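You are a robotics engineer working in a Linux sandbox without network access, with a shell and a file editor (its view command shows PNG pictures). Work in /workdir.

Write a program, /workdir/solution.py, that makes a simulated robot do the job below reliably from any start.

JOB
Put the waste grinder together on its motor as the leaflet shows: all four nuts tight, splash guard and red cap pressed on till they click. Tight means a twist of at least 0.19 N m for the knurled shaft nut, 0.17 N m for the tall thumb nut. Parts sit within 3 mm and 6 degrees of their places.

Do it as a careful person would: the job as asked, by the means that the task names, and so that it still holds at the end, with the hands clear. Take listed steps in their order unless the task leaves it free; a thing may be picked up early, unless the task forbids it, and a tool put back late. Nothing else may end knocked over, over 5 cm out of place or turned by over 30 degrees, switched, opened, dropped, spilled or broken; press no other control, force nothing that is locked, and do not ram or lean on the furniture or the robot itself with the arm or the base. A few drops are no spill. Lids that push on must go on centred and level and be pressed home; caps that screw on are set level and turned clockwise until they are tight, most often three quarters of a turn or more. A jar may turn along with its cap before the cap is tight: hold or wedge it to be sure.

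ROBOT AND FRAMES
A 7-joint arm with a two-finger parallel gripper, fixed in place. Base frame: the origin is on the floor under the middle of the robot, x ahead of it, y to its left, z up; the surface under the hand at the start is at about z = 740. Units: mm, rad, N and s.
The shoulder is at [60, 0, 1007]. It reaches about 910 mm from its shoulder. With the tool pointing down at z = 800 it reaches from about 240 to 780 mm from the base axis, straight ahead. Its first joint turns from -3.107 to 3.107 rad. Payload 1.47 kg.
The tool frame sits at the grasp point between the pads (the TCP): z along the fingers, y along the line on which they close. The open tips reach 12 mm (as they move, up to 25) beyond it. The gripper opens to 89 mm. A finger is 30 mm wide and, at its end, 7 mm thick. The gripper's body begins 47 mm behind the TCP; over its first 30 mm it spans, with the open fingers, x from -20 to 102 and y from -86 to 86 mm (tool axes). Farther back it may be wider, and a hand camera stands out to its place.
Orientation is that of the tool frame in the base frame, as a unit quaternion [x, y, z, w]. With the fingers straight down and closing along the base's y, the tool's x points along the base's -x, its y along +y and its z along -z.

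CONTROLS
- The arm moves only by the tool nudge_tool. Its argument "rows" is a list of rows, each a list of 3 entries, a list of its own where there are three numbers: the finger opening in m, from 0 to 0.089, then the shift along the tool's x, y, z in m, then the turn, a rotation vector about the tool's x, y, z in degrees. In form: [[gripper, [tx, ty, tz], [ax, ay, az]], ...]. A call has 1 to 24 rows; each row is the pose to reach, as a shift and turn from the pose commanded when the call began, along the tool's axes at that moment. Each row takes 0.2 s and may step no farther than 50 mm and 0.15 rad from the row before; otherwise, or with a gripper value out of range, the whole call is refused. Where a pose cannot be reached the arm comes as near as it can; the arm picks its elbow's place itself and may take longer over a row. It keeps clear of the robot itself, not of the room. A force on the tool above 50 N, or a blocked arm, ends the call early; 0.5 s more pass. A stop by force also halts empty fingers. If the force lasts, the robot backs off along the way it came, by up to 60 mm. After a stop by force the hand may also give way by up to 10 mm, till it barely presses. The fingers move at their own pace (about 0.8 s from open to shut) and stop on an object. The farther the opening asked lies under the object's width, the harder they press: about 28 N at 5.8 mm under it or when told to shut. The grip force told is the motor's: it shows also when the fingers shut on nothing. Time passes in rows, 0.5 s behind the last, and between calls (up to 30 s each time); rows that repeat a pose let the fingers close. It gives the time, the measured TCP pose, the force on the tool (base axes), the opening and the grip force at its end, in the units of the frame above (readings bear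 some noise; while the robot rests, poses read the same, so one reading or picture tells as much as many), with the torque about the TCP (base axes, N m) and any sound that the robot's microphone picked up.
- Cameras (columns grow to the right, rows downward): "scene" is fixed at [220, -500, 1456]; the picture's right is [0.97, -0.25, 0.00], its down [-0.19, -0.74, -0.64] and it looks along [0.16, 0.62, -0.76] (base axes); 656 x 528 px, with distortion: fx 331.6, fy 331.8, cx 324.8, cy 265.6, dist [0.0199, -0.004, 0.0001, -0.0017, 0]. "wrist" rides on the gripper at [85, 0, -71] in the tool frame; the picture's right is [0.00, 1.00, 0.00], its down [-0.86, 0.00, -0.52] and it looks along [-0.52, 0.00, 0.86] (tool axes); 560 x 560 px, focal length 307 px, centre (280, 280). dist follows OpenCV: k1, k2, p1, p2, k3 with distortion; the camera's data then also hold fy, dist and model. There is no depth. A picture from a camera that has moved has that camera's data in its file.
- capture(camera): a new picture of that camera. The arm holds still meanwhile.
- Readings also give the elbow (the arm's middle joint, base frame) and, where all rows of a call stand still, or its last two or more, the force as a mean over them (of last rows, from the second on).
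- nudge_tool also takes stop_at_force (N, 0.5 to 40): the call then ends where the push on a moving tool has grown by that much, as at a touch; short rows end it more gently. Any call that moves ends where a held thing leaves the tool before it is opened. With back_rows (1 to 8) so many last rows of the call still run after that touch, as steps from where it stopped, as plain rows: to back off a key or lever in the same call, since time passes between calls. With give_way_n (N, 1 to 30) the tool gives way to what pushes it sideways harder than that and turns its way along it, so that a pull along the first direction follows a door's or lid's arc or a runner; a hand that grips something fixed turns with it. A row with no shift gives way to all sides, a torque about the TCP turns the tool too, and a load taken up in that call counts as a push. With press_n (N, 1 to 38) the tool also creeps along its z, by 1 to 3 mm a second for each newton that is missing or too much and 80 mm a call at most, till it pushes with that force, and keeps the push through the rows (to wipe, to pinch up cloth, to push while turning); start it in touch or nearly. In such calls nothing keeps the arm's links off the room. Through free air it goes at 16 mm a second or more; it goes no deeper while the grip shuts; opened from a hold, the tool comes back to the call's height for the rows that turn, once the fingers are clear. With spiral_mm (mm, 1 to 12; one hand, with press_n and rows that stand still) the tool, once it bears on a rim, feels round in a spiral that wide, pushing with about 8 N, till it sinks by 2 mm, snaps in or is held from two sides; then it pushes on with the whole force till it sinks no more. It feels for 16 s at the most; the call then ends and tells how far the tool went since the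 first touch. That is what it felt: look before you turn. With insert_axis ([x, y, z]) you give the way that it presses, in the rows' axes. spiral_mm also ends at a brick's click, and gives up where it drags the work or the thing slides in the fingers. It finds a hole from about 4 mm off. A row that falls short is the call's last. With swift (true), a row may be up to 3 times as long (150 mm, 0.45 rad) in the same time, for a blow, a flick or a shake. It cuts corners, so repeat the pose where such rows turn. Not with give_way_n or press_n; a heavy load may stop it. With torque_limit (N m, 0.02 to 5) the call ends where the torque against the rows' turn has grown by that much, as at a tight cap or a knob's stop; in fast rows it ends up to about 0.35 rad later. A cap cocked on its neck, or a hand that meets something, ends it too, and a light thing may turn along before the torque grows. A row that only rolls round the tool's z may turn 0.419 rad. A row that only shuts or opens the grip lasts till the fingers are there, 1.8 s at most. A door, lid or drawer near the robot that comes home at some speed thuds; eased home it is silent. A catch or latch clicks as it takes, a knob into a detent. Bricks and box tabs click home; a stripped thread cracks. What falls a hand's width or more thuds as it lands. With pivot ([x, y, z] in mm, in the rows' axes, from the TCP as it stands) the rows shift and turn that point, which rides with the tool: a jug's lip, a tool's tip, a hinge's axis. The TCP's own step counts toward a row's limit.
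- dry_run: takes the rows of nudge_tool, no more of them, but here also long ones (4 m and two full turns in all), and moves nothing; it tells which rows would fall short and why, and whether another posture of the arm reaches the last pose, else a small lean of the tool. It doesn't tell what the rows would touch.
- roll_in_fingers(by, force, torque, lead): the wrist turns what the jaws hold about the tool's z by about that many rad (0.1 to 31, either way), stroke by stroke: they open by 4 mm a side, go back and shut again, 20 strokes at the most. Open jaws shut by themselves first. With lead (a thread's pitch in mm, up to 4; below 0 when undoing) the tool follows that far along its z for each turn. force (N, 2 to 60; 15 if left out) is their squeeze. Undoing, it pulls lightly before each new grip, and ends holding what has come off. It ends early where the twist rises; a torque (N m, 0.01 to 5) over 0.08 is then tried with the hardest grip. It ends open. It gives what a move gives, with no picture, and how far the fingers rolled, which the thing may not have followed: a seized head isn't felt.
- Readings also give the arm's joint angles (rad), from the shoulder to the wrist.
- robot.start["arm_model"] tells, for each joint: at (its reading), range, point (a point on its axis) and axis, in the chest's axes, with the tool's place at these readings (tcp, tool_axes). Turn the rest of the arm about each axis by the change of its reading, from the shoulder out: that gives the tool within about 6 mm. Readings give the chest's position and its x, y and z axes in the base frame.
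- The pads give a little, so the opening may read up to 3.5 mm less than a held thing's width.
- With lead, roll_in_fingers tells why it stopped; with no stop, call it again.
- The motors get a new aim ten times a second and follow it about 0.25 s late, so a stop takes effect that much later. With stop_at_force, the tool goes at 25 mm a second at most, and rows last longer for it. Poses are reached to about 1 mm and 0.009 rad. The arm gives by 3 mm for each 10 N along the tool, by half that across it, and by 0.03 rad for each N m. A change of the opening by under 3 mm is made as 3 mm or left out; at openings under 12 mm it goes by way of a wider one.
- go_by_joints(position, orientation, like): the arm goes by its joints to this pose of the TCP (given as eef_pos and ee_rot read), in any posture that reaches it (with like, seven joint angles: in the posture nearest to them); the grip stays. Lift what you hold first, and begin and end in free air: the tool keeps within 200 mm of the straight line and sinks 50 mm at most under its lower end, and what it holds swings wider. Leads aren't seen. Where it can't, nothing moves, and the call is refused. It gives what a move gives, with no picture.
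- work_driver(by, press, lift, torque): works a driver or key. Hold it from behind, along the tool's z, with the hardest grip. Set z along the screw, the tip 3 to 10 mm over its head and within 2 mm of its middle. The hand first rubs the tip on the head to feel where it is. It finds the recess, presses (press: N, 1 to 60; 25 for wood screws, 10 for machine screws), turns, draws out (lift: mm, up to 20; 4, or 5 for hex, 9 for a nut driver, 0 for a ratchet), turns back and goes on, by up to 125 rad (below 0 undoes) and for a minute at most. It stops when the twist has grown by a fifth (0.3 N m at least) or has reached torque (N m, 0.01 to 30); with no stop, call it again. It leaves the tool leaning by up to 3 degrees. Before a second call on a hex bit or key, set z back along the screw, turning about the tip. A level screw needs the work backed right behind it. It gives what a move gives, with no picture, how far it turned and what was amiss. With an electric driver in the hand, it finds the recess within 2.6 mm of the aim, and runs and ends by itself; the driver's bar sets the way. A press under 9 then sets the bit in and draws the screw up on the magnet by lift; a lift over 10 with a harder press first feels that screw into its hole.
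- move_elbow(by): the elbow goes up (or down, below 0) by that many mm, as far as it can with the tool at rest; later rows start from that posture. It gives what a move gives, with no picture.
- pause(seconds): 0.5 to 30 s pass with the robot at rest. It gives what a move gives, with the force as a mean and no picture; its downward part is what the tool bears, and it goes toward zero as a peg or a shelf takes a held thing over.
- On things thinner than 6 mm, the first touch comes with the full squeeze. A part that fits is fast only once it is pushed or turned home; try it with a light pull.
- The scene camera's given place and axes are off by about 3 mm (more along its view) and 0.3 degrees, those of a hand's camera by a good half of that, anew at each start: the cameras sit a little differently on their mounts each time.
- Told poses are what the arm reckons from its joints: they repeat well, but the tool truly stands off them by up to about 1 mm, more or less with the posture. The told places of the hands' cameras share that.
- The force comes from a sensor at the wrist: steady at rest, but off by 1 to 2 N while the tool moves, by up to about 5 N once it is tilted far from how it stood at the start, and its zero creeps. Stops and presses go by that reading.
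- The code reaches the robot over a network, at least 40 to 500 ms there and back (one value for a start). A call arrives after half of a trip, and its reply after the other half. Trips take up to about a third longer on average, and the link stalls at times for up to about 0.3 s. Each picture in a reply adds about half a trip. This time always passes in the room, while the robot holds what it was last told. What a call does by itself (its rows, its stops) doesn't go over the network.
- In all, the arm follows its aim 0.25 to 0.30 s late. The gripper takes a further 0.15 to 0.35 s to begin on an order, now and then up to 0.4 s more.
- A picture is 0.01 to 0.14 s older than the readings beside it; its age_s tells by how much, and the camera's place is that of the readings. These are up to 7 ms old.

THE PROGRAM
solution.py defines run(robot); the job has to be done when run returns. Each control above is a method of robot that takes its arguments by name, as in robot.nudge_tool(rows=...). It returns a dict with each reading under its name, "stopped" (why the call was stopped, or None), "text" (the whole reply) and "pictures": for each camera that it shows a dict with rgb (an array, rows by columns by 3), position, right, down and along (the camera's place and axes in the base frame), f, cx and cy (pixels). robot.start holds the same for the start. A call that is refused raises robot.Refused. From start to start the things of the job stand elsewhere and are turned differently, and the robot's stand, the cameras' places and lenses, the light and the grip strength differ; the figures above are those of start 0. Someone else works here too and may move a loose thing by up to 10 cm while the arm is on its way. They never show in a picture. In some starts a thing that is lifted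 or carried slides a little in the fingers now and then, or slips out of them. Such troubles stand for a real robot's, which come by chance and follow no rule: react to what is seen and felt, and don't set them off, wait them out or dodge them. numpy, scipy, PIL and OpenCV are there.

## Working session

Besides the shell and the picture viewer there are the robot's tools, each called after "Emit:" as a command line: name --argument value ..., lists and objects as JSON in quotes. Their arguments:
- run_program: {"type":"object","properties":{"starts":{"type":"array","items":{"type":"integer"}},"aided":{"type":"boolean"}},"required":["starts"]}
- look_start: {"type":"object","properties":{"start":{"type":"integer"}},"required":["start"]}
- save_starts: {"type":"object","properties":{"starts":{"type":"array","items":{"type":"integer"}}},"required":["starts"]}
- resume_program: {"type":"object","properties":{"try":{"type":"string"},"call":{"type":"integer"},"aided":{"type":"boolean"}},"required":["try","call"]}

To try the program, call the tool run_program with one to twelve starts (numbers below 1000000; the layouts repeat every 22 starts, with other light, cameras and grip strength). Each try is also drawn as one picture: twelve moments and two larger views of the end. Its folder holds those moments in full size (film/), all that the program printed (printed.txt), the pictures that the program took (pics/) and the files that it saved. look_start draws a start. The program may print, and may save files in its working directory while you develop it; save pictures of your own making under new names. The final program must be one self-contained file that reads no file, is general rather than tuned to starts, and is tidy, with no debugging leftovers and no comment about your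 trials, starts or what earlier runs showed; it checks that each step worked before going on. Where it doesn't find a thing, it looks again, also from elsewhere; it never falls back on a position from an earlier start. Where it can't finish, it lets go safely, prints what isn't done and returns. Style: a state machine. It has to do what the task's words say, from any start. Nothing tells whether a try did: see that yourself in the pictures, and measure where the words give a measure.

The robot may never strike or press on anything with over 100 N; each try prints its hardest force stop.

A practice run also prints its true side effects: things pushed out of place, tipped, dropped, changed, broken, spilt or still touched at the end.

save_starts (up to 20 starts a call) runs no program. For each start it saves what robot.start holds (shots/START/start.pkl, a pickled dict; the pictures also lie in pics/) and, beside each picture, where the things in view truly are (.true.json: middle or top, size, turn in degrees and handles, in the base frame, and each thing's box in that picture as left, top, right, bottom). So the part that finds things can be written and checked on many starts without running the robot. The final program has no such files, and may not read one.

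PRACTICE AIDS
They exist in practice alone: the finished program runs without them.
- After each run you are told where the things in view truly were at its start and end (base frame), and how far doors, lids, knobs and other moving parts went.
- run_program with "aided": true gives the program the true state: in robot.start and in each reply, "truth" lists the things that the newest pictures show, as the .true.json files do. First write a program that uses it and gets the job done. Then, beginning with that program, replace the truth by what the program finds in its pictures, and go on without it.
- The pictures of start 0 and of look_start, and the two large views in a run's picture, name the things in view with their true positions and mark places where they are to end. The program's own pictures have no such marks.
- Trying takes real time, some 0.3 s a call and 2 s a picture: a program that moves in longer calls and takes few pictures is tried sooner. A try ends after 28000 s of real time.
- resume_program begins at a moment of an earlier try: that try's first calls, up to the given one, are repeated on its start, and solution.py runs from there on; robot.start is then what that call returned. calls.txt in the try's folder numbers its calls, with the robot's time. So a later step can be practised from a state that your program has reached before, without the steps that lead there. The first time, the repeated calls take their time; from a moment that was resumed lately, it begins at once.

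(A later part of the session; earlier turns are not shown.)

```bash
cd /workdir && cat src/40* src/50* 
```

```text
# ---------------------------------------------------------------- the arm's shape and reach

SHOULDER = np.array([60.0, 0.0, 1007.0])
UPPER_ARM, FOREARM, HAND = (52.5, 0.0, 293.0), (-77.5, 0.0, 342.5), (-76.0, 0.0, 246.8)
JOINT_LIMITS = np.array([[-3.0, -1.95, -3.0, 0.0, -2.9, -1.6, -3.15], [3.0, 2.0, 3.0, 3.1, 2.9, 3.05, 3.15]])
JOINT_STRIDES = np.array([0.05, 0.055, 0.1, 0.07, 0.1, 0.1, 0.13])
STRETCH, FAR = 645.0, 40.0
COLUMN = Tube(100, 0, 1090, 0, SHOULDER[0])


def chain(joints):
    """Elbow, wrist and tool poses for joint angles."""
    q = np.moveaxis(joints, -1, 0)
    elbow = shift(*SHOULDER) @ rz(q[0]) @ ry(q[1]) @ rz(q[2]) @ shift(*UPPER_ARM)
    wrist = elbow @ ry(q[3]) @ shift(*FOREARM)
    return elbow, wrist, wrist @ rz(q[4]) @ ry(q[5]) @ shift(*HAND) @ rz(q[6] + math.pi)


def posture(tools):
    """Elbow-up joint angles for tool poses, the wrist's place from the shoulder, and whether they work."""
    upper, fore = np.linalg.norm(UPPER_ARM), np.linalg.norm(FOREARM)
    upper_skew, fore_skew = math.atan2(UPPER_ARM[0], UPPER_ARM[2]), math.atan2(FOREARM[0], FOREARM[2])
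    target, axis = tools[..., :3, 3] - SHOULDER, tools[..., :3, 2]
    inward = -target * [1, 1, 0]
    side = unit(inward - axis * (inward * axis).sum(-1, keepdims=True))
    for _ in range(14):
        wrist = target - HAND[2] * axis - HAND[0] * side
        q1 = np.arctan2(wrist[..., 1], wrist[..., 0])
        bend = np.arccos(np.clip(((wrist ** 2).sum(-1) - upper ** 2 - fore ** 2) / (2 * upper * fore), -1, 1))
        q2 = (np.arctan2(np.hypot(wrist[..., 0], wrist[..., 1]), wrist[..., 2]) - upper_skew
              - np.arctan2(fore * np.sin(bend), upper + fore * np.cos(bend)))
        q4 = bend + upper_skew - fore_skew
        forearm = rz(q1) @ ry(q2 + q4)
        rest = np.swapaxes(forearm[..., :3, :3], -1, -2) @ tools[..., :3, :3]
        q5 = np.arctan2(rest[..., 1, 2], rest[..., 0, 2])
        q6 = np.arccos(np.clip(rest[..., 2, 2], -1, 1))
        side = unit(side + (forearm @ rz(q5) @ ry(q6))[..., :3, 0])
    q7 = np.arctan2(-rest[..., 2, 1], rest[..., 2, 0])
    joints = np.stack([q1, q2, 0 * q1, q4, q5, q6, q7], -1)
    good = np.all((joints > JOINT_LIMITS[0]) & (joints < JOINT_LIMITS[1]), -1) & (q6 > 0.3) & (np.abs(q5) < 1.9)
    good &= np.linalg.norm(wrist, axis=-1) < STRETCH + 0.5
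    good &= np.linalg.norm(chain(joints)[2][..., :3, 3] - tools[..., :3, 3], axis=-1) < 2
    return joints, wrist, good


def drawn_in(tools):
    """The poses, shifted toward the shoulder as far as they are out of reach."""
    tools = np.array(tools)
    for _ in range(2):
        wrist = posture(tools)[1]
        spare = np.hypot(wrist[..., 0], wrist[..., 1]) - np.sqrt(np.maximum(STRETCH ** 2 - wrist[..., 2] ** 2, 0))
        tools[..., :3, 3] -= unit(wrist * [1, 1, 0]) * np.maximum(spare, 0)[..., None]
    return tools


def raised(tools, heights, slant=False):
    """Poses within reach at heights over tool poses.

    With `slant` they first back off along the fingers, and then swing that way round the shoulder.
    """
    back = np.minimum(1.5 * np.asarray(heights), 22) * slant
    tools = shift(z=heights + back * tools[..., 2, 2]) @ tools @ shift(z=-back)
    side = np.sign(np.cross(tools[..., :3, 3] - SHOULDER, tools[..., :3, 2])[..., 2])
    return drawn_in(turned(tools, SHOULDER, slant * side * np.clip(np.subtract(heights, 12), 0, 40) / 700))


def hand_balls(opening):
    """Balls (x, y, z, radius) that stand for the fingers, the gripper and its camera, in the tool frame."""
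    tip, balls = tip_reach(opening), []
    for side in (1, -1):
        for back in (0, 4, 9, 16, 25, 35, 46):
            faces = opening / 2 + np.array([0, 7 + 0.43 * back])
            balls += [(x, side * y, tip - back, 0) for x in (-15, -7.5, 0, 7.5, 15) for y in faces]
        for length, skew in ((53, -0.3), (53, -0.05), (49, 0.2), (48, 0.45), (32, 0.45)):
            angle = knuckle_angle(opening) + skew
            balls += [(x, side * (35 + length * math.sin(angle)), length * math.cos(angle) - 91, 11) for x in (-9, 0, 9)]
        balls += [(x, side * 33, z, 24) for x, z in ((0, -68), (-6, -90), (6, -90), (-14, -118), (14, -118))]
        balls += [(-44, side * 12, z, 20) for z in (-108, -130)] + [(-56, side * y, -100, 10) for y in (8, 22)]
    balls += [(0, 0, -68, 24), (0, 0, -95, 32), (91, 0, -81, 25), (66, 0, -96, 14), (44, 0, -108, 14)]
    balls += [(0, 0, z, 47) for z in (-150, -180, -210, -245)]
    return np.array(balls, float)


def lowest(tools, balls):
    return (apply(tools, balls[:, :3])[..., 2] - balls[:, 3]).min(-1)


def clearances(tools, joints, balls, obstacles):
    """For each pose, the room that the hand and the forearm leave to the table and to each obstacle."""
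    elbow, wrist, _ = chain(joints)
    ends = [elbow[..., :3, 3], wrist[..., :3, 3], tools[..., :3, 3] - HAND[2] * tools[..., :3, 2]]
    links = np.stack([a + (b - a) * t for a, b in zip(ends, ends[1:]) for t in (0, 0.25, 0.5, 0.75)], -2)
    hand = apply(tools, balls[:, :3])
    points = np.concatenate([hand, links], -2)
    radii = np.broadcast_to(np.r_[balls[:, 3], [72.0] * 4, [58.0] * 4], points.shape[:-1])
    rooms = [(points[..., 2] - TABLE - radii).min(-1), (COLUMN.distance(hand) - balls[:, 3]).min(-1)]
    for thing in obstacles:
        middle, size = thing.bounds
        near = ((points - middle) ** 2).sum(-1) < (radii + size + FAR) ** 2
        gaps = np.full(near.shape, FAR)
        gaps[near] = thing.distance(points[near]) - radii[near]
        rooms.append(gaps.min(-1))
    return np.stack(rooms, -1)


# ---------------------------------------------------------------- the arm's controls

def line(start, end, stride=45.0, swing=0.14):
    """Evenly spaced poses on the straight way from `start` (left out) to `end`."""
    step = untwist(inv(start) @ end)
    count = max(1, math.ceil(np.linalg.norm(step[:3]) / stride), math.ceil(np.linalg.norm(step[3:]) / swing))
    return [start @ twist(step * k / count) for k in range(1, count + 1)]


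class Arm:
    """Turns absolute poses into the robot's relative rows; keeps the readings and the commanded pose."""

    def __init__(self, robot):
        self.robot = robot
        self.jaw = 89.0
        self.mount = np.eye(4)
        self.clicks = 0
        self.read(robot.start)
        self.aim = self.pose

    def read(self, reply):
        self.pose = shift(*reply["eef_pos"])
        self.pose[:3, :3] = Rotation.from_quat(reply["ee_rot"]).as_matrix()
        self.force, self.moment = np.array(reply["contact_force"]), np.array(reply["moment"])
        self.opening, self.joints = reply["opening"], np.array(reply["joint angles"])
        self.squeeze, self.stopped = reply["grasp_force"], reply["stopped"]
        heard = str(reply.get("heard"))
        self.clicks += ("snap" in heard or "click" in heard) - ("pop" in heard)

    def follow(self, poses, jaw=None, **options):
        """Goes through the poses, a row each; returns why it stopped early, or None."""
        self.jaw = self.jaw if jaw is None else float(np.clip(jaw, 0, 89))
        for first in range(0, len(poses), 20):
            batch = poses[first:first + 20]
            steps = [untwist(inv(self.aim) @ pose) for pose in batch]
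            rows = [[self.jaw / 1000, (s[:3] / 1000).tolist(), np.degrees(s[3:]).tolist()] for s in steps]
            self.read(self.robot.nudge_tool(rows=rows, **options))
            self.aim = self.pose if self.stopped or "press_n" in options else batch[-1]
            if self.stopped:
                break
        return self.stopped

    def move(self, pose, stride=45.0, **options):
        return self.follow(line(self.aim, pose, stride), **options)

    def rise(self, height, **options):
        return self.move(shift(z=height) @ self.aim, **options)

    def set_jaw(self, opening):
        self.follow([self.aim], jaw=opening)

    def trace(self, marks, **options):
        """Goes in straight lines from mark to mark."""
        return self.follow([pose for a, b in zip([self.aim, *marks], marks) for pose in line(a, b)], **options)

    def swing(self, pose, gently=False):
        """Goes by the joints to a pose in the elbow-up posture; by rows if `gently`, or if the robot finds no way."""
        joints, turn = posture(pose)[0], Rotation.from_matrix(pose[:3, :3])
        if gently:
            self.glide(pose, joints)
        if not gently or not self.stopped and np.abs(self.joints - joints).max() > 0.3:
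            try:
                self.read(self.robot.go_by_joints(
                    position=pose[:3, 3].tolist(), orientation=turn.as_quat().tolist(), like=joints.tolist()))
            except self.robot.Refused:
                self.glide(pose, joints)
        self.aim = self.pose if self.stopped else pose
        if self.stopped:
            raise Trouble(f"stopped on the way: {self.stopped}")

    def glide(self, pose, joints):
        """Goes slowly to a pose, on the way that the joints would take."""
        count = 1 + int(np.linalg.norm((joints - self.joints) / JOINT_STRIDES))
        marks = [*chain(np.linspace(self.joints, joints, count + 1)[1:])[2][:-1], pose]
        for first in range(0, count, 16):
            if self.trace(marks[first:first + 16]) or self.raise_elbow():
                break

    def raise_elbow(self):
        """Rows let the elbow wander off to a side, where the forearm could meet things."""
        if abs(self.joints[2] * math.sin(self.joints[1])) > 0.15:
            self.read(self.robot.move_elbow(by=300))
        return self.stopped

    def picture(self):
        view = View(self.robot.capture(camera="wrist")["pictures"]["wrist"], self.opening)
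        view.correct(self.mount)
        return view


# ---------------------------------------------------------------- planning grips

@dataclass
class Hold:
    """How a kind is gripped: the pads meet it at `level`, `aside` from its axis, and reach `bite` lower.

    The fingers come down `gap` wider than its `width`, rolled by `roll` round its axis, plumb or on a `slant`,
    and go to the opening `shut`. It stays true in them if they lean by `lean` at most; it may be `play` narrower.
    """
    width: float
    level: float
    bite: float
    gap: float = 16.0
    aside: float = 0.0
    shut: float = 0.0
    roll: float = 0.0
    slant: bool = False
    lean: float = 1.0
    play: float = 4.0
    cost: float = 0.0


HOLDS = {
    "seal": Hold(29, 5.5, 3.5, shut=25.5), "spacer": Hold(22, 6, 4), "plate": Hold(26, 11.5, 5, 12),
    "lug": Hold(16, 6.5, 4.5, 14), "shaft nut": Hold(25.6, 10, 6), "ring": Hold(5, 39, 13, 17, 54.5, lean=0.15),
    "hopper": Hold(79, 75, 6.5, 10), "thumb nut": Hold(25, 48, 5), "guard": Hold(29, 9, 6, 14, 30.5),
    "cap": Hold(22, 12, 6.5),
}
LYING_HOLDS = [Hold(25, 46.8, 9.5)] + [Hold(25, 46.8, 5, 11, roll=roll) for roll in (0, 0.26, -0.26)]
NUT_BY_SHANK = Hold(14, 24, 4.5, cost=4)
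NUT_BY_ENDS = Hold(53.6, 26.8, 7, 12, cost=6)
LUG_BY_ENDS = Hold(24.6, 6.5, 4.5, 14, 4.3, cost=3)
LUG_ANYHOW = Hold(26, 6.5, 4.5, 16, play=14, cost=10)
GUARD_PRESS = Hold(70, 14.7, 0.01, 0)
LEANS = np.radians([0, 8, -8, 16, -16, 23, -23, 30, -30, 38])
ALL_LEANS = np.radians(np.arange(-46, 61, 2))
TURNING_LEANS = np.radians([28, -28, 36, -36, 44, -44])
RISES = np.array([0, 8, 17, 27, 40, 55, 75, 100, 125, 150, 175, 200, 230])
RELEASE_GAP = 10.0
COSTLY = 32.0


def ways_to_hold(thing, thorough):
    """Each hold for the thing, with the headings, side steps and leans at which it applies."""
    hold, along, across = HOLDS[thing.kind], thing.heading + circle(2), thing.heading + TURN / 4
    leans = ALL_LEANS if thorough else LEANS[np.abs(LEANS) < hold.lean]
    if thing.overturned:
        tube = thing.solids[0]
        hold = replace(hold, width=min(hold.width, 2 * tube.radius), level=tube.high / 2, bite=7)
        return [(hold, along if thing.lying else circle(12), [0], each) for each in (TURNING_LEANS, leans)]
    if thing.lying:
        ways = [(hold, along, [0], leans) for hold in LYING_HOLDS]
        return ways + [(NUT_BY_SHANK, along, [0], leans), (NUT_BY_ENDS, across + circle(2), [0], leans)] * thorough
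    if thing.kind == "lug":
        ways = [(hold, along, [0], leans), (LUG_BY_ENDS, [across], [-LUG_BY_ENDS.aside], leans),
                (LUG_BY_ENDS, [across + math.pi], [LUG_BY_ENDS.aside], leans)]
        return ways + [(LUG_ANYHOW, circle(36), [-3, 0, 3], leans)] * thorough
    if thorough:
        return [(replace(hold, gap=10, slant=slant, cost=3 * slant), circle(180), {hold.aside, -hold.aside}, leans)
                for slant in (False, True)]
    return [(hold, thing.heading + circle(24), {hold.aside, -hold.aside}, leans)]


def grips(thing, hold, headings, asides, leans):
    """Tool poses that take the thing, upright or leaning on a corner of the pads."""
    heading, lean, aside = (each.ravel() for each in np.meshgrid(headings, leans, list(asides)))
    slope, side = np.tan(np.abs(lean)) + 1e-9, np.where(lean < 0, -1, 1)
    behind = (np.minimum(30 * np.cos(lean), hold.bite / slope) - hold.bite * slope) / 2
    corner = shift(*(thing.pose @ shift(z=hold.level))[:3, 3]) @ rz(heading) @ shift(-side * behind, aside, -hold.bite)
    tools = corner @ facing(0, lean) @ shift(15 * side, 0, -tip_reach(hold.width))
    return thing.pose @ rz(hold.roll) @ inv(thing.pose) @ tools


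def distrust(tools, mishaps):
    """The cost of being like the tool poses at which something went wrong."""
    cost = np.zeros(tools.shape[:-2])
    for mishap in mishaps:
        step = inv(mishap) @ tools
        near = np.linalg.norm(step[..., :3, 3], axis=-1) < 30
        cost += 6 * near * step[..., 1, 1] ** 20 * (1 + step[..., 2, 2] ** 60)
    return cost


def effort(tools, opening, obstacles, straight, sweep=0.0, slant=False):
    """The cost of coming down to each tool pose: infinite where the arm can't, more where it leans or is cramped.

    The last `straight` mm must be plumb, and there must be room to turn by `sweep` either way.
    """
    shape, tools = tools.shape[:-2], tools.reshape(-1, 4, 4)
    _, first, back = np.unique(np.round(tools[:, :3] * [20, 20, 20, 1]).reshape(-1, 12) + 0.0, True, True, axis=0)
    tools, balls = tools[first], hand_balls(opening)
    joints, wrist, good = posture(tools)
    good &= posture(shift(z=straight) @ tools)[2] & (tools[:, 2, 2] < -0.1)
    lean, roll = np.arccos(np.clip(-tools[:, 2, 2], -1, 1)), np.abs(joints[:, 6])
    stretch = np.exp((np.minimum(np.linalg.norm(wrist, axis=-1), 700) - STRETCH) / 12)
    strain = 4 * lean + stretch + 0.3 * joints[:, 4] ** 2 + 0.1 * roll ** 2 + 6 * (roll > 2.98)
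    rough, cost = np.full((2, len(tools)), np.inf)
    rough[good] = strain[good] + cramp(clearances(tools[good], joints[good], balls, obstacles))
    best = np.argsort(rough)[:min(500, np.isfinite(rough).sum())]
    ways = raised(tools[best, None], RISES, slant)
    for angle in (sweep, -sweep) if sweep else ():
        ways = np.concatenate([ways, turned(tools[best], (tools[best] @ shift(z=20))[:, :3, 3], angle)[:, None]], 1)
    way_joints, _, reached = posture(ways)
    smooth = reached.all(1) & np.all(np.abs(way_joints - joints[best, None]) < 1.5, (1, 2))
    cost[best] = np.where(smooth, strain[best] + cramp(clearances(ways, way_joints, balls, obstacles).min(1)), np.inf)
    return cost[back.ravel()].reshape(shape)


def cramp(rooms):
    """The cost of leaving so little room to the obstacles; the first of them is the table."""
    return np.where(rooms.min(-1) > 1, (8 * np.exp(-np.maximum(rooms[..., 1:], 0) / 4)).sum(-1), np.inf)


# ---------------------------------------------------------------- the leaflet

@dataclass
class Step:
    """A kind's seats in the frame of what it goes `on`; it comes down plumb from `drop` mm above them.

    It first bears `proud` mm over its seat, and is left to rest, screwed to a `twist` (N m) or pressed till it clicks.
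    """
    kind: str
    on: str
    seats: np.ndarray
    drop: float
    proud: float = 0.0
    twist: float = 0.0
    clicks: bool = False


ANY_TURN = rz(circle(24))
PLATE_LEAD = 0.05  # The shaft nut takes the plate along a little as it gets tight.
LEAFLET = [
    Step("seal", "motor", shift(z=FLOOR) @ ANY_TURN, 55),
    Step("spacer", "motor", shift(z=112) @ ANY_TURN, 45),
    Step("plate", "motor", shift(z=122) @ rz(TURN / 4 + PLATE_LEAD + circle(2)), 35),
    *[Step("lug", "plate", rz([side]) @ shift(PIN_CIRCLE, 0, 3), 22) for side in circle(2)],
    Step("shaft nut", "motor", shift(z=138) @ ANY_TURN, 22, 7.5, twist=0.19),
    Step("ring", "motor", shift(z=FLOOR) @ ANY_TURN, 55),
    Step("hopper", "motor", shift(z=[RIM]), 48),
    *[Step("thumb nut", "motor", shift(x, y, 120) @ ANY_TURN, 27, 7.5, twist=0.17) for x, y in STUDS],
    Step("guard", "hopper", shift(z=72.6) @ ANY_TURN, 20, 1.0, clicks=True),
    Step("cap", "hopper", shift(-INLET_CIRCLE, 0, 58.7) @ ANY_TURN, 22, 1.3, clicks=True),
]
STAND_UP = Step("thumb nut", "holder", (PEGS[:, None] @ ANY_TURN).reshape(-1, 4, 4), 24)


@dataclass
class Move:
    """A part's way from where it is to a goal."""
    thing: Thing
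    step: Step
    hold: Hold
    tool: np.ndarray
    goal: np.ndarray
    cost: float


def cheapest(moves):
    return min(filter(None, moves), key=lambda move: move.cost, default=None)


def plan_move(thing, step, goals, obstacles, mishaps, extras=0.0):
    """The cheapest grip and goal, of goals that cost `extras` more; None if no grip serves both ends.

    An inverted part is laid down on the side that faces away from the hand.
    """
    moves, aside = [], step.on == "table"
    for hold, *choices in ways_to_hold(thing, aside):
        tools = grips(thing, hold, *choices)
        taking = effort(tools, hold.width + hold.gap, obstacles + [thing], 15, slant=hold.slant)
        taking += distrust(tools, mishaps) + hold.cost
        best = [k for k in np.argsort(taking)[:24 if aside else None] if np.isfinite(taking[k])]
        if best:
            grasps = inv(thing.pose) @ tools[best, None]
            spun = goals @ rz(-np.arctan2(grasps[..., 1, 2], grasps[..., 0, 2]) * thing.inverted)
            ends = spun @ grasps
            putting = effort(ends, min(hold.width + RELEASE_GAP, 89), obstacles, step.drop, 0.4 * bool(step.twist))
            costs = taking[best, None] + putting + distrust(ends, mishaps) + extras
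            grip, goal = np.unravel_index(costs.argmin(), costs.shape)
            moves.append(Move(thing, step, hold, tools[best[grip]], spun[grip, goal], costs[grip, goal]))
    return cheapest(move for move in moves if move.cost < COSTLY)


def rests_for(thing):
    """How the thing may be left on the table, and at what cost.

    An overturned one is turned back by a quarter turn, or so far that it tips the rest of the way, if there is room.
    """
    if not thing.overturned:
        return np.array([LYING if thing.lying else LEVEL]), np.zeros(1)
    short = np.radians([0, 15, 28, 90])
    return shift(z=6) @ [tipped(thing.kind, TURN / 4 * thing.inverted + angle) for angle in short], 8 * short


def free_places(thing, bench, obstacles, heading):
    """Roomy places on the table within easy reach, in all turns, and their costs; `heading` is the handiest turn."""
    size = thing.bounds[1]
    spots = bench @ shift(*(each.ravel() for each in np.meshgrid(np.arange(size - 225, 130, 15), np.arange(-320, 260, 15))))
    points = spots[:, :3, 3]
    room = np.min([other.distance(points + [0, 0, 6]) for other in obstacles], 0) - size
    merit = (np.minimum(room, 40) + 0.3 * np.minimum(np.linalg.norm(points - bench[:3, 3], axis=1), 190)
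             - 0.08 * np.abs(np.linalg.norm((points - SHOULDER)[:, :2], axis=1) - 480))
    chosen = [k for k in np.argsort(-merit) if room[k] > 8][:24:6]
    turns, (rests, costs) = circle(24), rests_for(thing)
    goals = shift(*points[chosen].T)[:, None, None] @ rz(heading + turns)[:, None] @ rests
    askew = np.abs(wrap(turns))[:, None] * ((np.abs(rests[:, 2, 2]) < 0.7) | (thing.kind not in ROUND))
    return goals.reshape(-1, 4, 4), (4 * askew - 0.1 * merit[chosen, None, None] + costs).ravel()
```

```bash
cd /workdir && cat src/60* src/70* 
```

```text
# ---------------------------------------------------------------- moving about

WAY_MARKS = 17


def drawn_back(tool):
    """The pose, nearer to the shoulder and higher."""
    out = (tool[:3, 3] - SHOULDER) * [1, 1, 0]
    step = unit(out) * (400 - np.linalg.norm(out)) + [0, 0, max(1070 - tool[2, 3], 0)]
    return shift(*step) @ tool


class Mover:
    """Moves the hand, and what it holds, clear of the things that are known."""

    def __init__(self, robot):
        self.arm = Arm(robot)
        self.loose, self.built, self.room = [], [], []
        self.held, self.slant = None, False

    @property
    def obstacles(self):
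        return self.loose + self.built + self.room

    def carried(self):
        """The held part, in the base frame."""
        return replace(self.held, pose=self.arm.pose @ self.held.pose)

    def balls(self):
        load = self.held.skin if self.held else np.zeros((0, 3))
        return np.vstack([hand_balls(self.arm.opening), np.c_[load, np.zeros(len(load))]])

    def headroom(self, tool):
        """How far the tool must rise to pass over everything."""
        sky = max([TABLE + SHAFT_TOP] + [thing.skin[:, 2].max() for thing in self.built]) + 30
        return max(sky - lowest(tool, self.balls()), 0)

    def climb(self, tool, start, end, **options):
        """Goes up or down over a tool pose, from one height over it to another."""
        heights = np.linspace(start, end, 2 + int(abs(end - start) / 25))
        return self.arm.trace(raised(tool, heights[1:], self.slant), **options)

    def lift(self):
        for _ in range(3):
            height = self.headroom(self.arm.aim)
            if height < 3 or not self.climb(self.arm.aim, 0, height):
                return
            if self.held:
                break
        raise Trouble(f"stopped while lifting: {self.arm.stopped}")

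    def room_on(self, route):
        """How much room a way by the joints leaves, up to what is enough."""
        marks = [self.arm.joints, *posture(np.array(route))[0]]
        joints = np.vstack([np.linspace(a, b, 25) for a, b in zip(marks, marks[1:])])
        rooms = clearances(chain(joints)[2], joints, self.balls(), self.obstacles).min(1)
        return min(rooms.min(), 12, rooms[0] - 1, rooms[-1] - 1)

    def travel(self, pose):
        """Lifts the hand and takes it to a pose in free air."""
        self.lift()
        self.slant = False
        first, last = drawn_back(self.arm.aim), drawn_back(pose)
        for mark in max([pose], [first, pose], [last, pose], [first, last, pose], key=self.room_on):
            joints = np.array([posture(self.arm.aim)[0], posture(mark)[0]])
            legs = 1 + int(abs(joints[1, 0] - joints[0, 0]) / 0.9)
            for leg in [*chain(np.linspace(*joints, legs + 1)[1:-1])[2], mark]:
                self.arm.swing(leg, gently=bool(self.held))

    def arrive(self, tool, height, slant=False):
        """Takes the hand over a tool pose, no lower than `height`; returns how high over it the hand is."""
        height = max(height, self.headroom(tool))
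        self.travel(raised(tool, height, slant))
        self.slant = slant
        return height

    def low_way(self, height, end):
        """The level way toward a pose at a height over the hand, as far as there is room on it and above it."""
        balls, start = self.balls(), raised(self.arm.aim, height, self.slant)
        way = chain(np.linspace(*posture(np.array([start, end]))[0], WAY_MARKS))[2]
        lows = lowest(way, balls)
        way = shift(z=lows[0] - lows) @ way
        above = raised(way[:, None], RISES)
        joints, _, good = posture(above)
        good &= clearances(above, joints, balls, self.obstacles).min(-1) > 12
        return way[:np.argmin(np.r_[good.all(1) & posture(way)[2], False])]

    def convey(self, tool, height):
        """Like `arrive`, but keeps the held part low over the table for as much of the way as it can."""
        if self.carried().skin[:, 2].min() < TABLE + 20:
            ways = {low: self.low_way(low, raised(tool, height)) for low in (30, 50, 70)}
            low = max(ways, key=lambda low: len(ways[low]) - low / 25 + 9 * (len(ways[low]) == WAY_MARKS))
            if len(ways[low]) > 2:
                if self.climb(self.arm.aim, 0, low):
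                    raise Trouble(f"stopped while lifting: {self.arm.stopped}")
                self.slant = False
                for mark in ways[low][:0:-4][::-1]:
                    self.arm.swing(mark, gently=True)
                if len(ways[low]) == WAY_MARKS:
                    return max(self.arm.aim[2, 3] - tool[2, 3], height)
        return self.arrive(tool, height)


# ---------------------------------------------------------------- looking round

LOOKOUTS = np.array([(-220, -140), (-80, -360), (-80, -300), (0, -220), (0, -60),
                     (-160, 20), (-160, 220), (-80, 220), (0, 220)])


def outward(point):
    return math.atan2(point[1] - SHOULDER[1], point[0] - SHOULDER[0])


def moved_by(before, after):
    """The farthest that any point of a thing has moved."""
    return np.linalg.norm(after.skin - before.skin, axis=1).max()


class Looker(Mover):
    """Finds the bench and keeps track of the things on it."""

    def __init__(self, robot):
        super().__init__(robot)
        self.bench, self.rounds, self.strays, self.handled = None, 0, [], set()
        self.built = [Thing("motor", shift(z=TABLE))]

    @property
    def motor(self):
        return self.built[0]

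    def place_motor(self, pose):
        """Takes note of where the motor is, with all that is on it."""
        change = pose @ inv(self.motor.pose)
        for thing in self.built:
            thing.pose = change @ thing.pose

    def others(self, thing):
        return [other for other in self.obstacles if other is not thing]

    def lacking(self, kind):
        return STOCK[kind] - sum(thing.kind == kind for thing in self.loose + self.built)

    def draw_in(self):
        """Brings the hand over the robot's foot, where no wall is; returns that place."""
        home = rz(math.atan2(self.arm.pose[1, 3], self.arm.pose[0, 3])) @ shift(240, 0, SHOULDER[2] + 230)
        self.arm.move(shift(*(home - self.arm.pose)[:3, 3]) @ self.arm.pose)
        return home

    def spot_motor(self, home):
        """Looks outward for the motor; tells whether it shows."""
        def in_reach(thing):
            return 250 < apart(thing.pose, shift(*SHOULDER)) < 850

        found = []
        for heading in (2.85, 2.2, -2.2, -2.85):
            self.arm.swing(home @ facing(heading))
            ahead = (home @ shift(300))[:3, 3]
            found += candidates([self.arm.picture()], LOOKS["motor"], ahead, 520, 4, allowed=in_reach)
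        found = [each for each in found if each.seen > 300]
        if found:
            self.place_motor(max(found, key=lambda each: each.score).pose)
        return bool(found)

    def measure_motor(self):
        """Measures the motor from three sides, and with it how the camera sits; tells whether that worked."""
        rough = self.motor.pose
        over = drawn_in(shift(*rough[:2, 3], TABLE + 205) @ facing(outward(rough[:3, 3])))
        views = []
        for roll in (-2.1, 0, 2.1):
            self.travel(over @ rz(roll))
            views.append(self.arm.picture())
        motor, mount = gauge_motor(views, rough)
        if motor.score > FOUND:
            self.place_motor(motor.pose)
            self.arm.mount = mount
        return motor.score > FOUND

    def look_down(self, x, y):
        """A picture from high over a place in the bench frame."""
        place = self.bench @ shift(x, y)
        out = max(apart(place, shift(*SHOULDER)), 380)
        eye = shift(*SHOULDER[:2], TABLE + 390) @ rz(outward(place[:3, 3])) @ shift(out)
        tool = eye @ facing(0, 0.54)
        self.travel(drawn_in(shift(*(eye - tool @ CAMERA)[:3, 3]) @ tool))
        return self.arm.picture()

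    def look_round(self):
        """Pictures of the whole bench, each time from other places."""
        aside = min(self.rounds, 1) * 45 * np.array([math.cos(2.4 * self.rounds), math.sin(2.4 * self.rounds)])
        self.rounds += 1
        return [self.look_down(x, min(y, LOOKOUTS[:, 1].max())) for x, y in LOOKOUTS + aside]

    def vacant(self, thing, mounted=False):
        """Whether the thing would lie on the bench, and not in a known one; if `mounted`, not in one of its kind."""
        middle = thing.bounds[0][None]
        x, y, _ = apply(inv(self.bench), middle)[0]
        others = [other for other in self.loose + self.built if other.kind == thing.kind or not mounted]
        if thing.overturned and min(other.distance(thing.skin).min() for other in others) < -2:
            return False
        return -262 < x < 320 and -385 < y < 330 and all(
            other.distance(middle)[0] > 4.5 * (other.kind == "thumb nut") for other in others)

    def discover(self, views, middle, reach):
        """Adds what is lacking and shows in the views: on the table, on a peg or where a stray part was to go."""
        known = list(self.loose)
        for kind in filter(self.lacking, STOCK):
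            looks = [LOOKS[kind]] + [look for look in FALLEN if look.kind == kind and kind in self.handled]
            found = [thing for look in looks for thing in candidates(
                views, look, middle, reach, self.lacking(kind) + 3, self.obstacles, self.vacant)]
            if kind == "thumb nut":
                pegs = [peg for thing in self.loose if thing.kind == "holder" for peg in thing.pose @ PEGS]
                stood = [refit(Thing(kind, peg), views, self.obstacles, 3) for peg in pegs]
                found += [each for each in stood if each.score > FOUND and painted(each, views, NUT_PAINTS)]
            strays = [refit(thing, views, self.obstacles) for thing in self.strays if thing.kind == kind]
            found += [each for each in strays if each.score > min(FOUND, LOOKS[kind].score)]
            for thing in sorted(found, key=lambda each: -each.score):
                if self.lacking(kind) and self.vacant(thing, thing in strays):
                    self.loose.append(thing)
        for thing in self.loose:
            if thing.reclining and thing not in known:
                thing.pose = refit(thing, views, self.others(thing)).pose

    def gone(self, thing, views):
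        """Whether the views show the thing's place well, and the thing isn't there."""
        views = [view for view in views if view.sample(view.free, view.project(thing.skin)).mean() > 0.8]
        if not views:
            return False
        seen = refit(thing, views, self.others(thing))
        shown = seen.seen > 0.6 * sum(len(view.edges_of(seen)[0]) for view in views)
        return shown and (seen.score < GONE or np.linalg.norm(seen.bounds[0] - thing.bounds[0]) > 9)

    def refresh(self, views, middle, reach):
        """Forgets what is gone and finds what is lacking round a place; tells whether all has stayed as it was."""
        before = self.loose
        self.loose = [thing for thing in before
                      if np.abs(thing.bounds[0] - middle).max() > reach or not self.gone(thing, views)]
        self.discover(views, middle, reach)
        return self.loose == before

    def recognise(self, thing, views):
        """The thing as it shows from the hand's way down; one that has been in the fingers may have rolled over."""
        others = self.others(thing)
        if thing.kind in ROLLERS and thing.kind in self.handled and thing.skin[:, 2].min() < TABLE + 5:
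            thing = fit_rest(thing, views, others)
        return refit(thing, views if thing.lying else views[-1:], others, 8)

    def follow_base(self, base, view):
        """Measures anew what a part goes on, unless it shows at a flat angle; returns how that has moved."""
        others = self.others(base) + ([self.carried()] if self.held else [])
        fits = [fit(base, [view], (3, 3, 0.03, 1e-4, 1e-4, 0.04), window, others) for window in (4, 10, 20)]
        if base.kind == "plate":
            fits.append(respin(fits[0], [view], others))
        seen = max(fits, key=lambda each: each.score)
        change = seen.pose @ inv(base.pose)
        if seen.seen < 60 or view.pose[2, 2] > -0.4:
            return np.eye(4)
        if base.kind in ("motor", "hopper"):
            if seen.score < FOUND or moved_by(base, seen) < 1.5:
                return np.eye(4)
            self.place_motor(change @ self.motor.pose)
        elif seen.score < GONE:
            raise Trouble(f"the {base.kind} is not where it was")
        else:
            base.pose = seen.pose
        return change

    def inspect(self, part):
        """The part as it shows on its seat; from higher up and turned if it doesn't show well."""
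        def look():
            return fit(part, [self.arm.picture()], (2, 2, 0.03, 1e-4, 1e-4, 0.15), 6, self.obstacles)

        seen = look()
        if seen.score < GONE + 0.08:
            roll = -math.copysign(1.6, self.arm.joints[6])
            self.arrive(self.arm.aim @ rz(roll), 20)
            seen = max(seen, look(), key=lambda each: each.score)
        return seen
```

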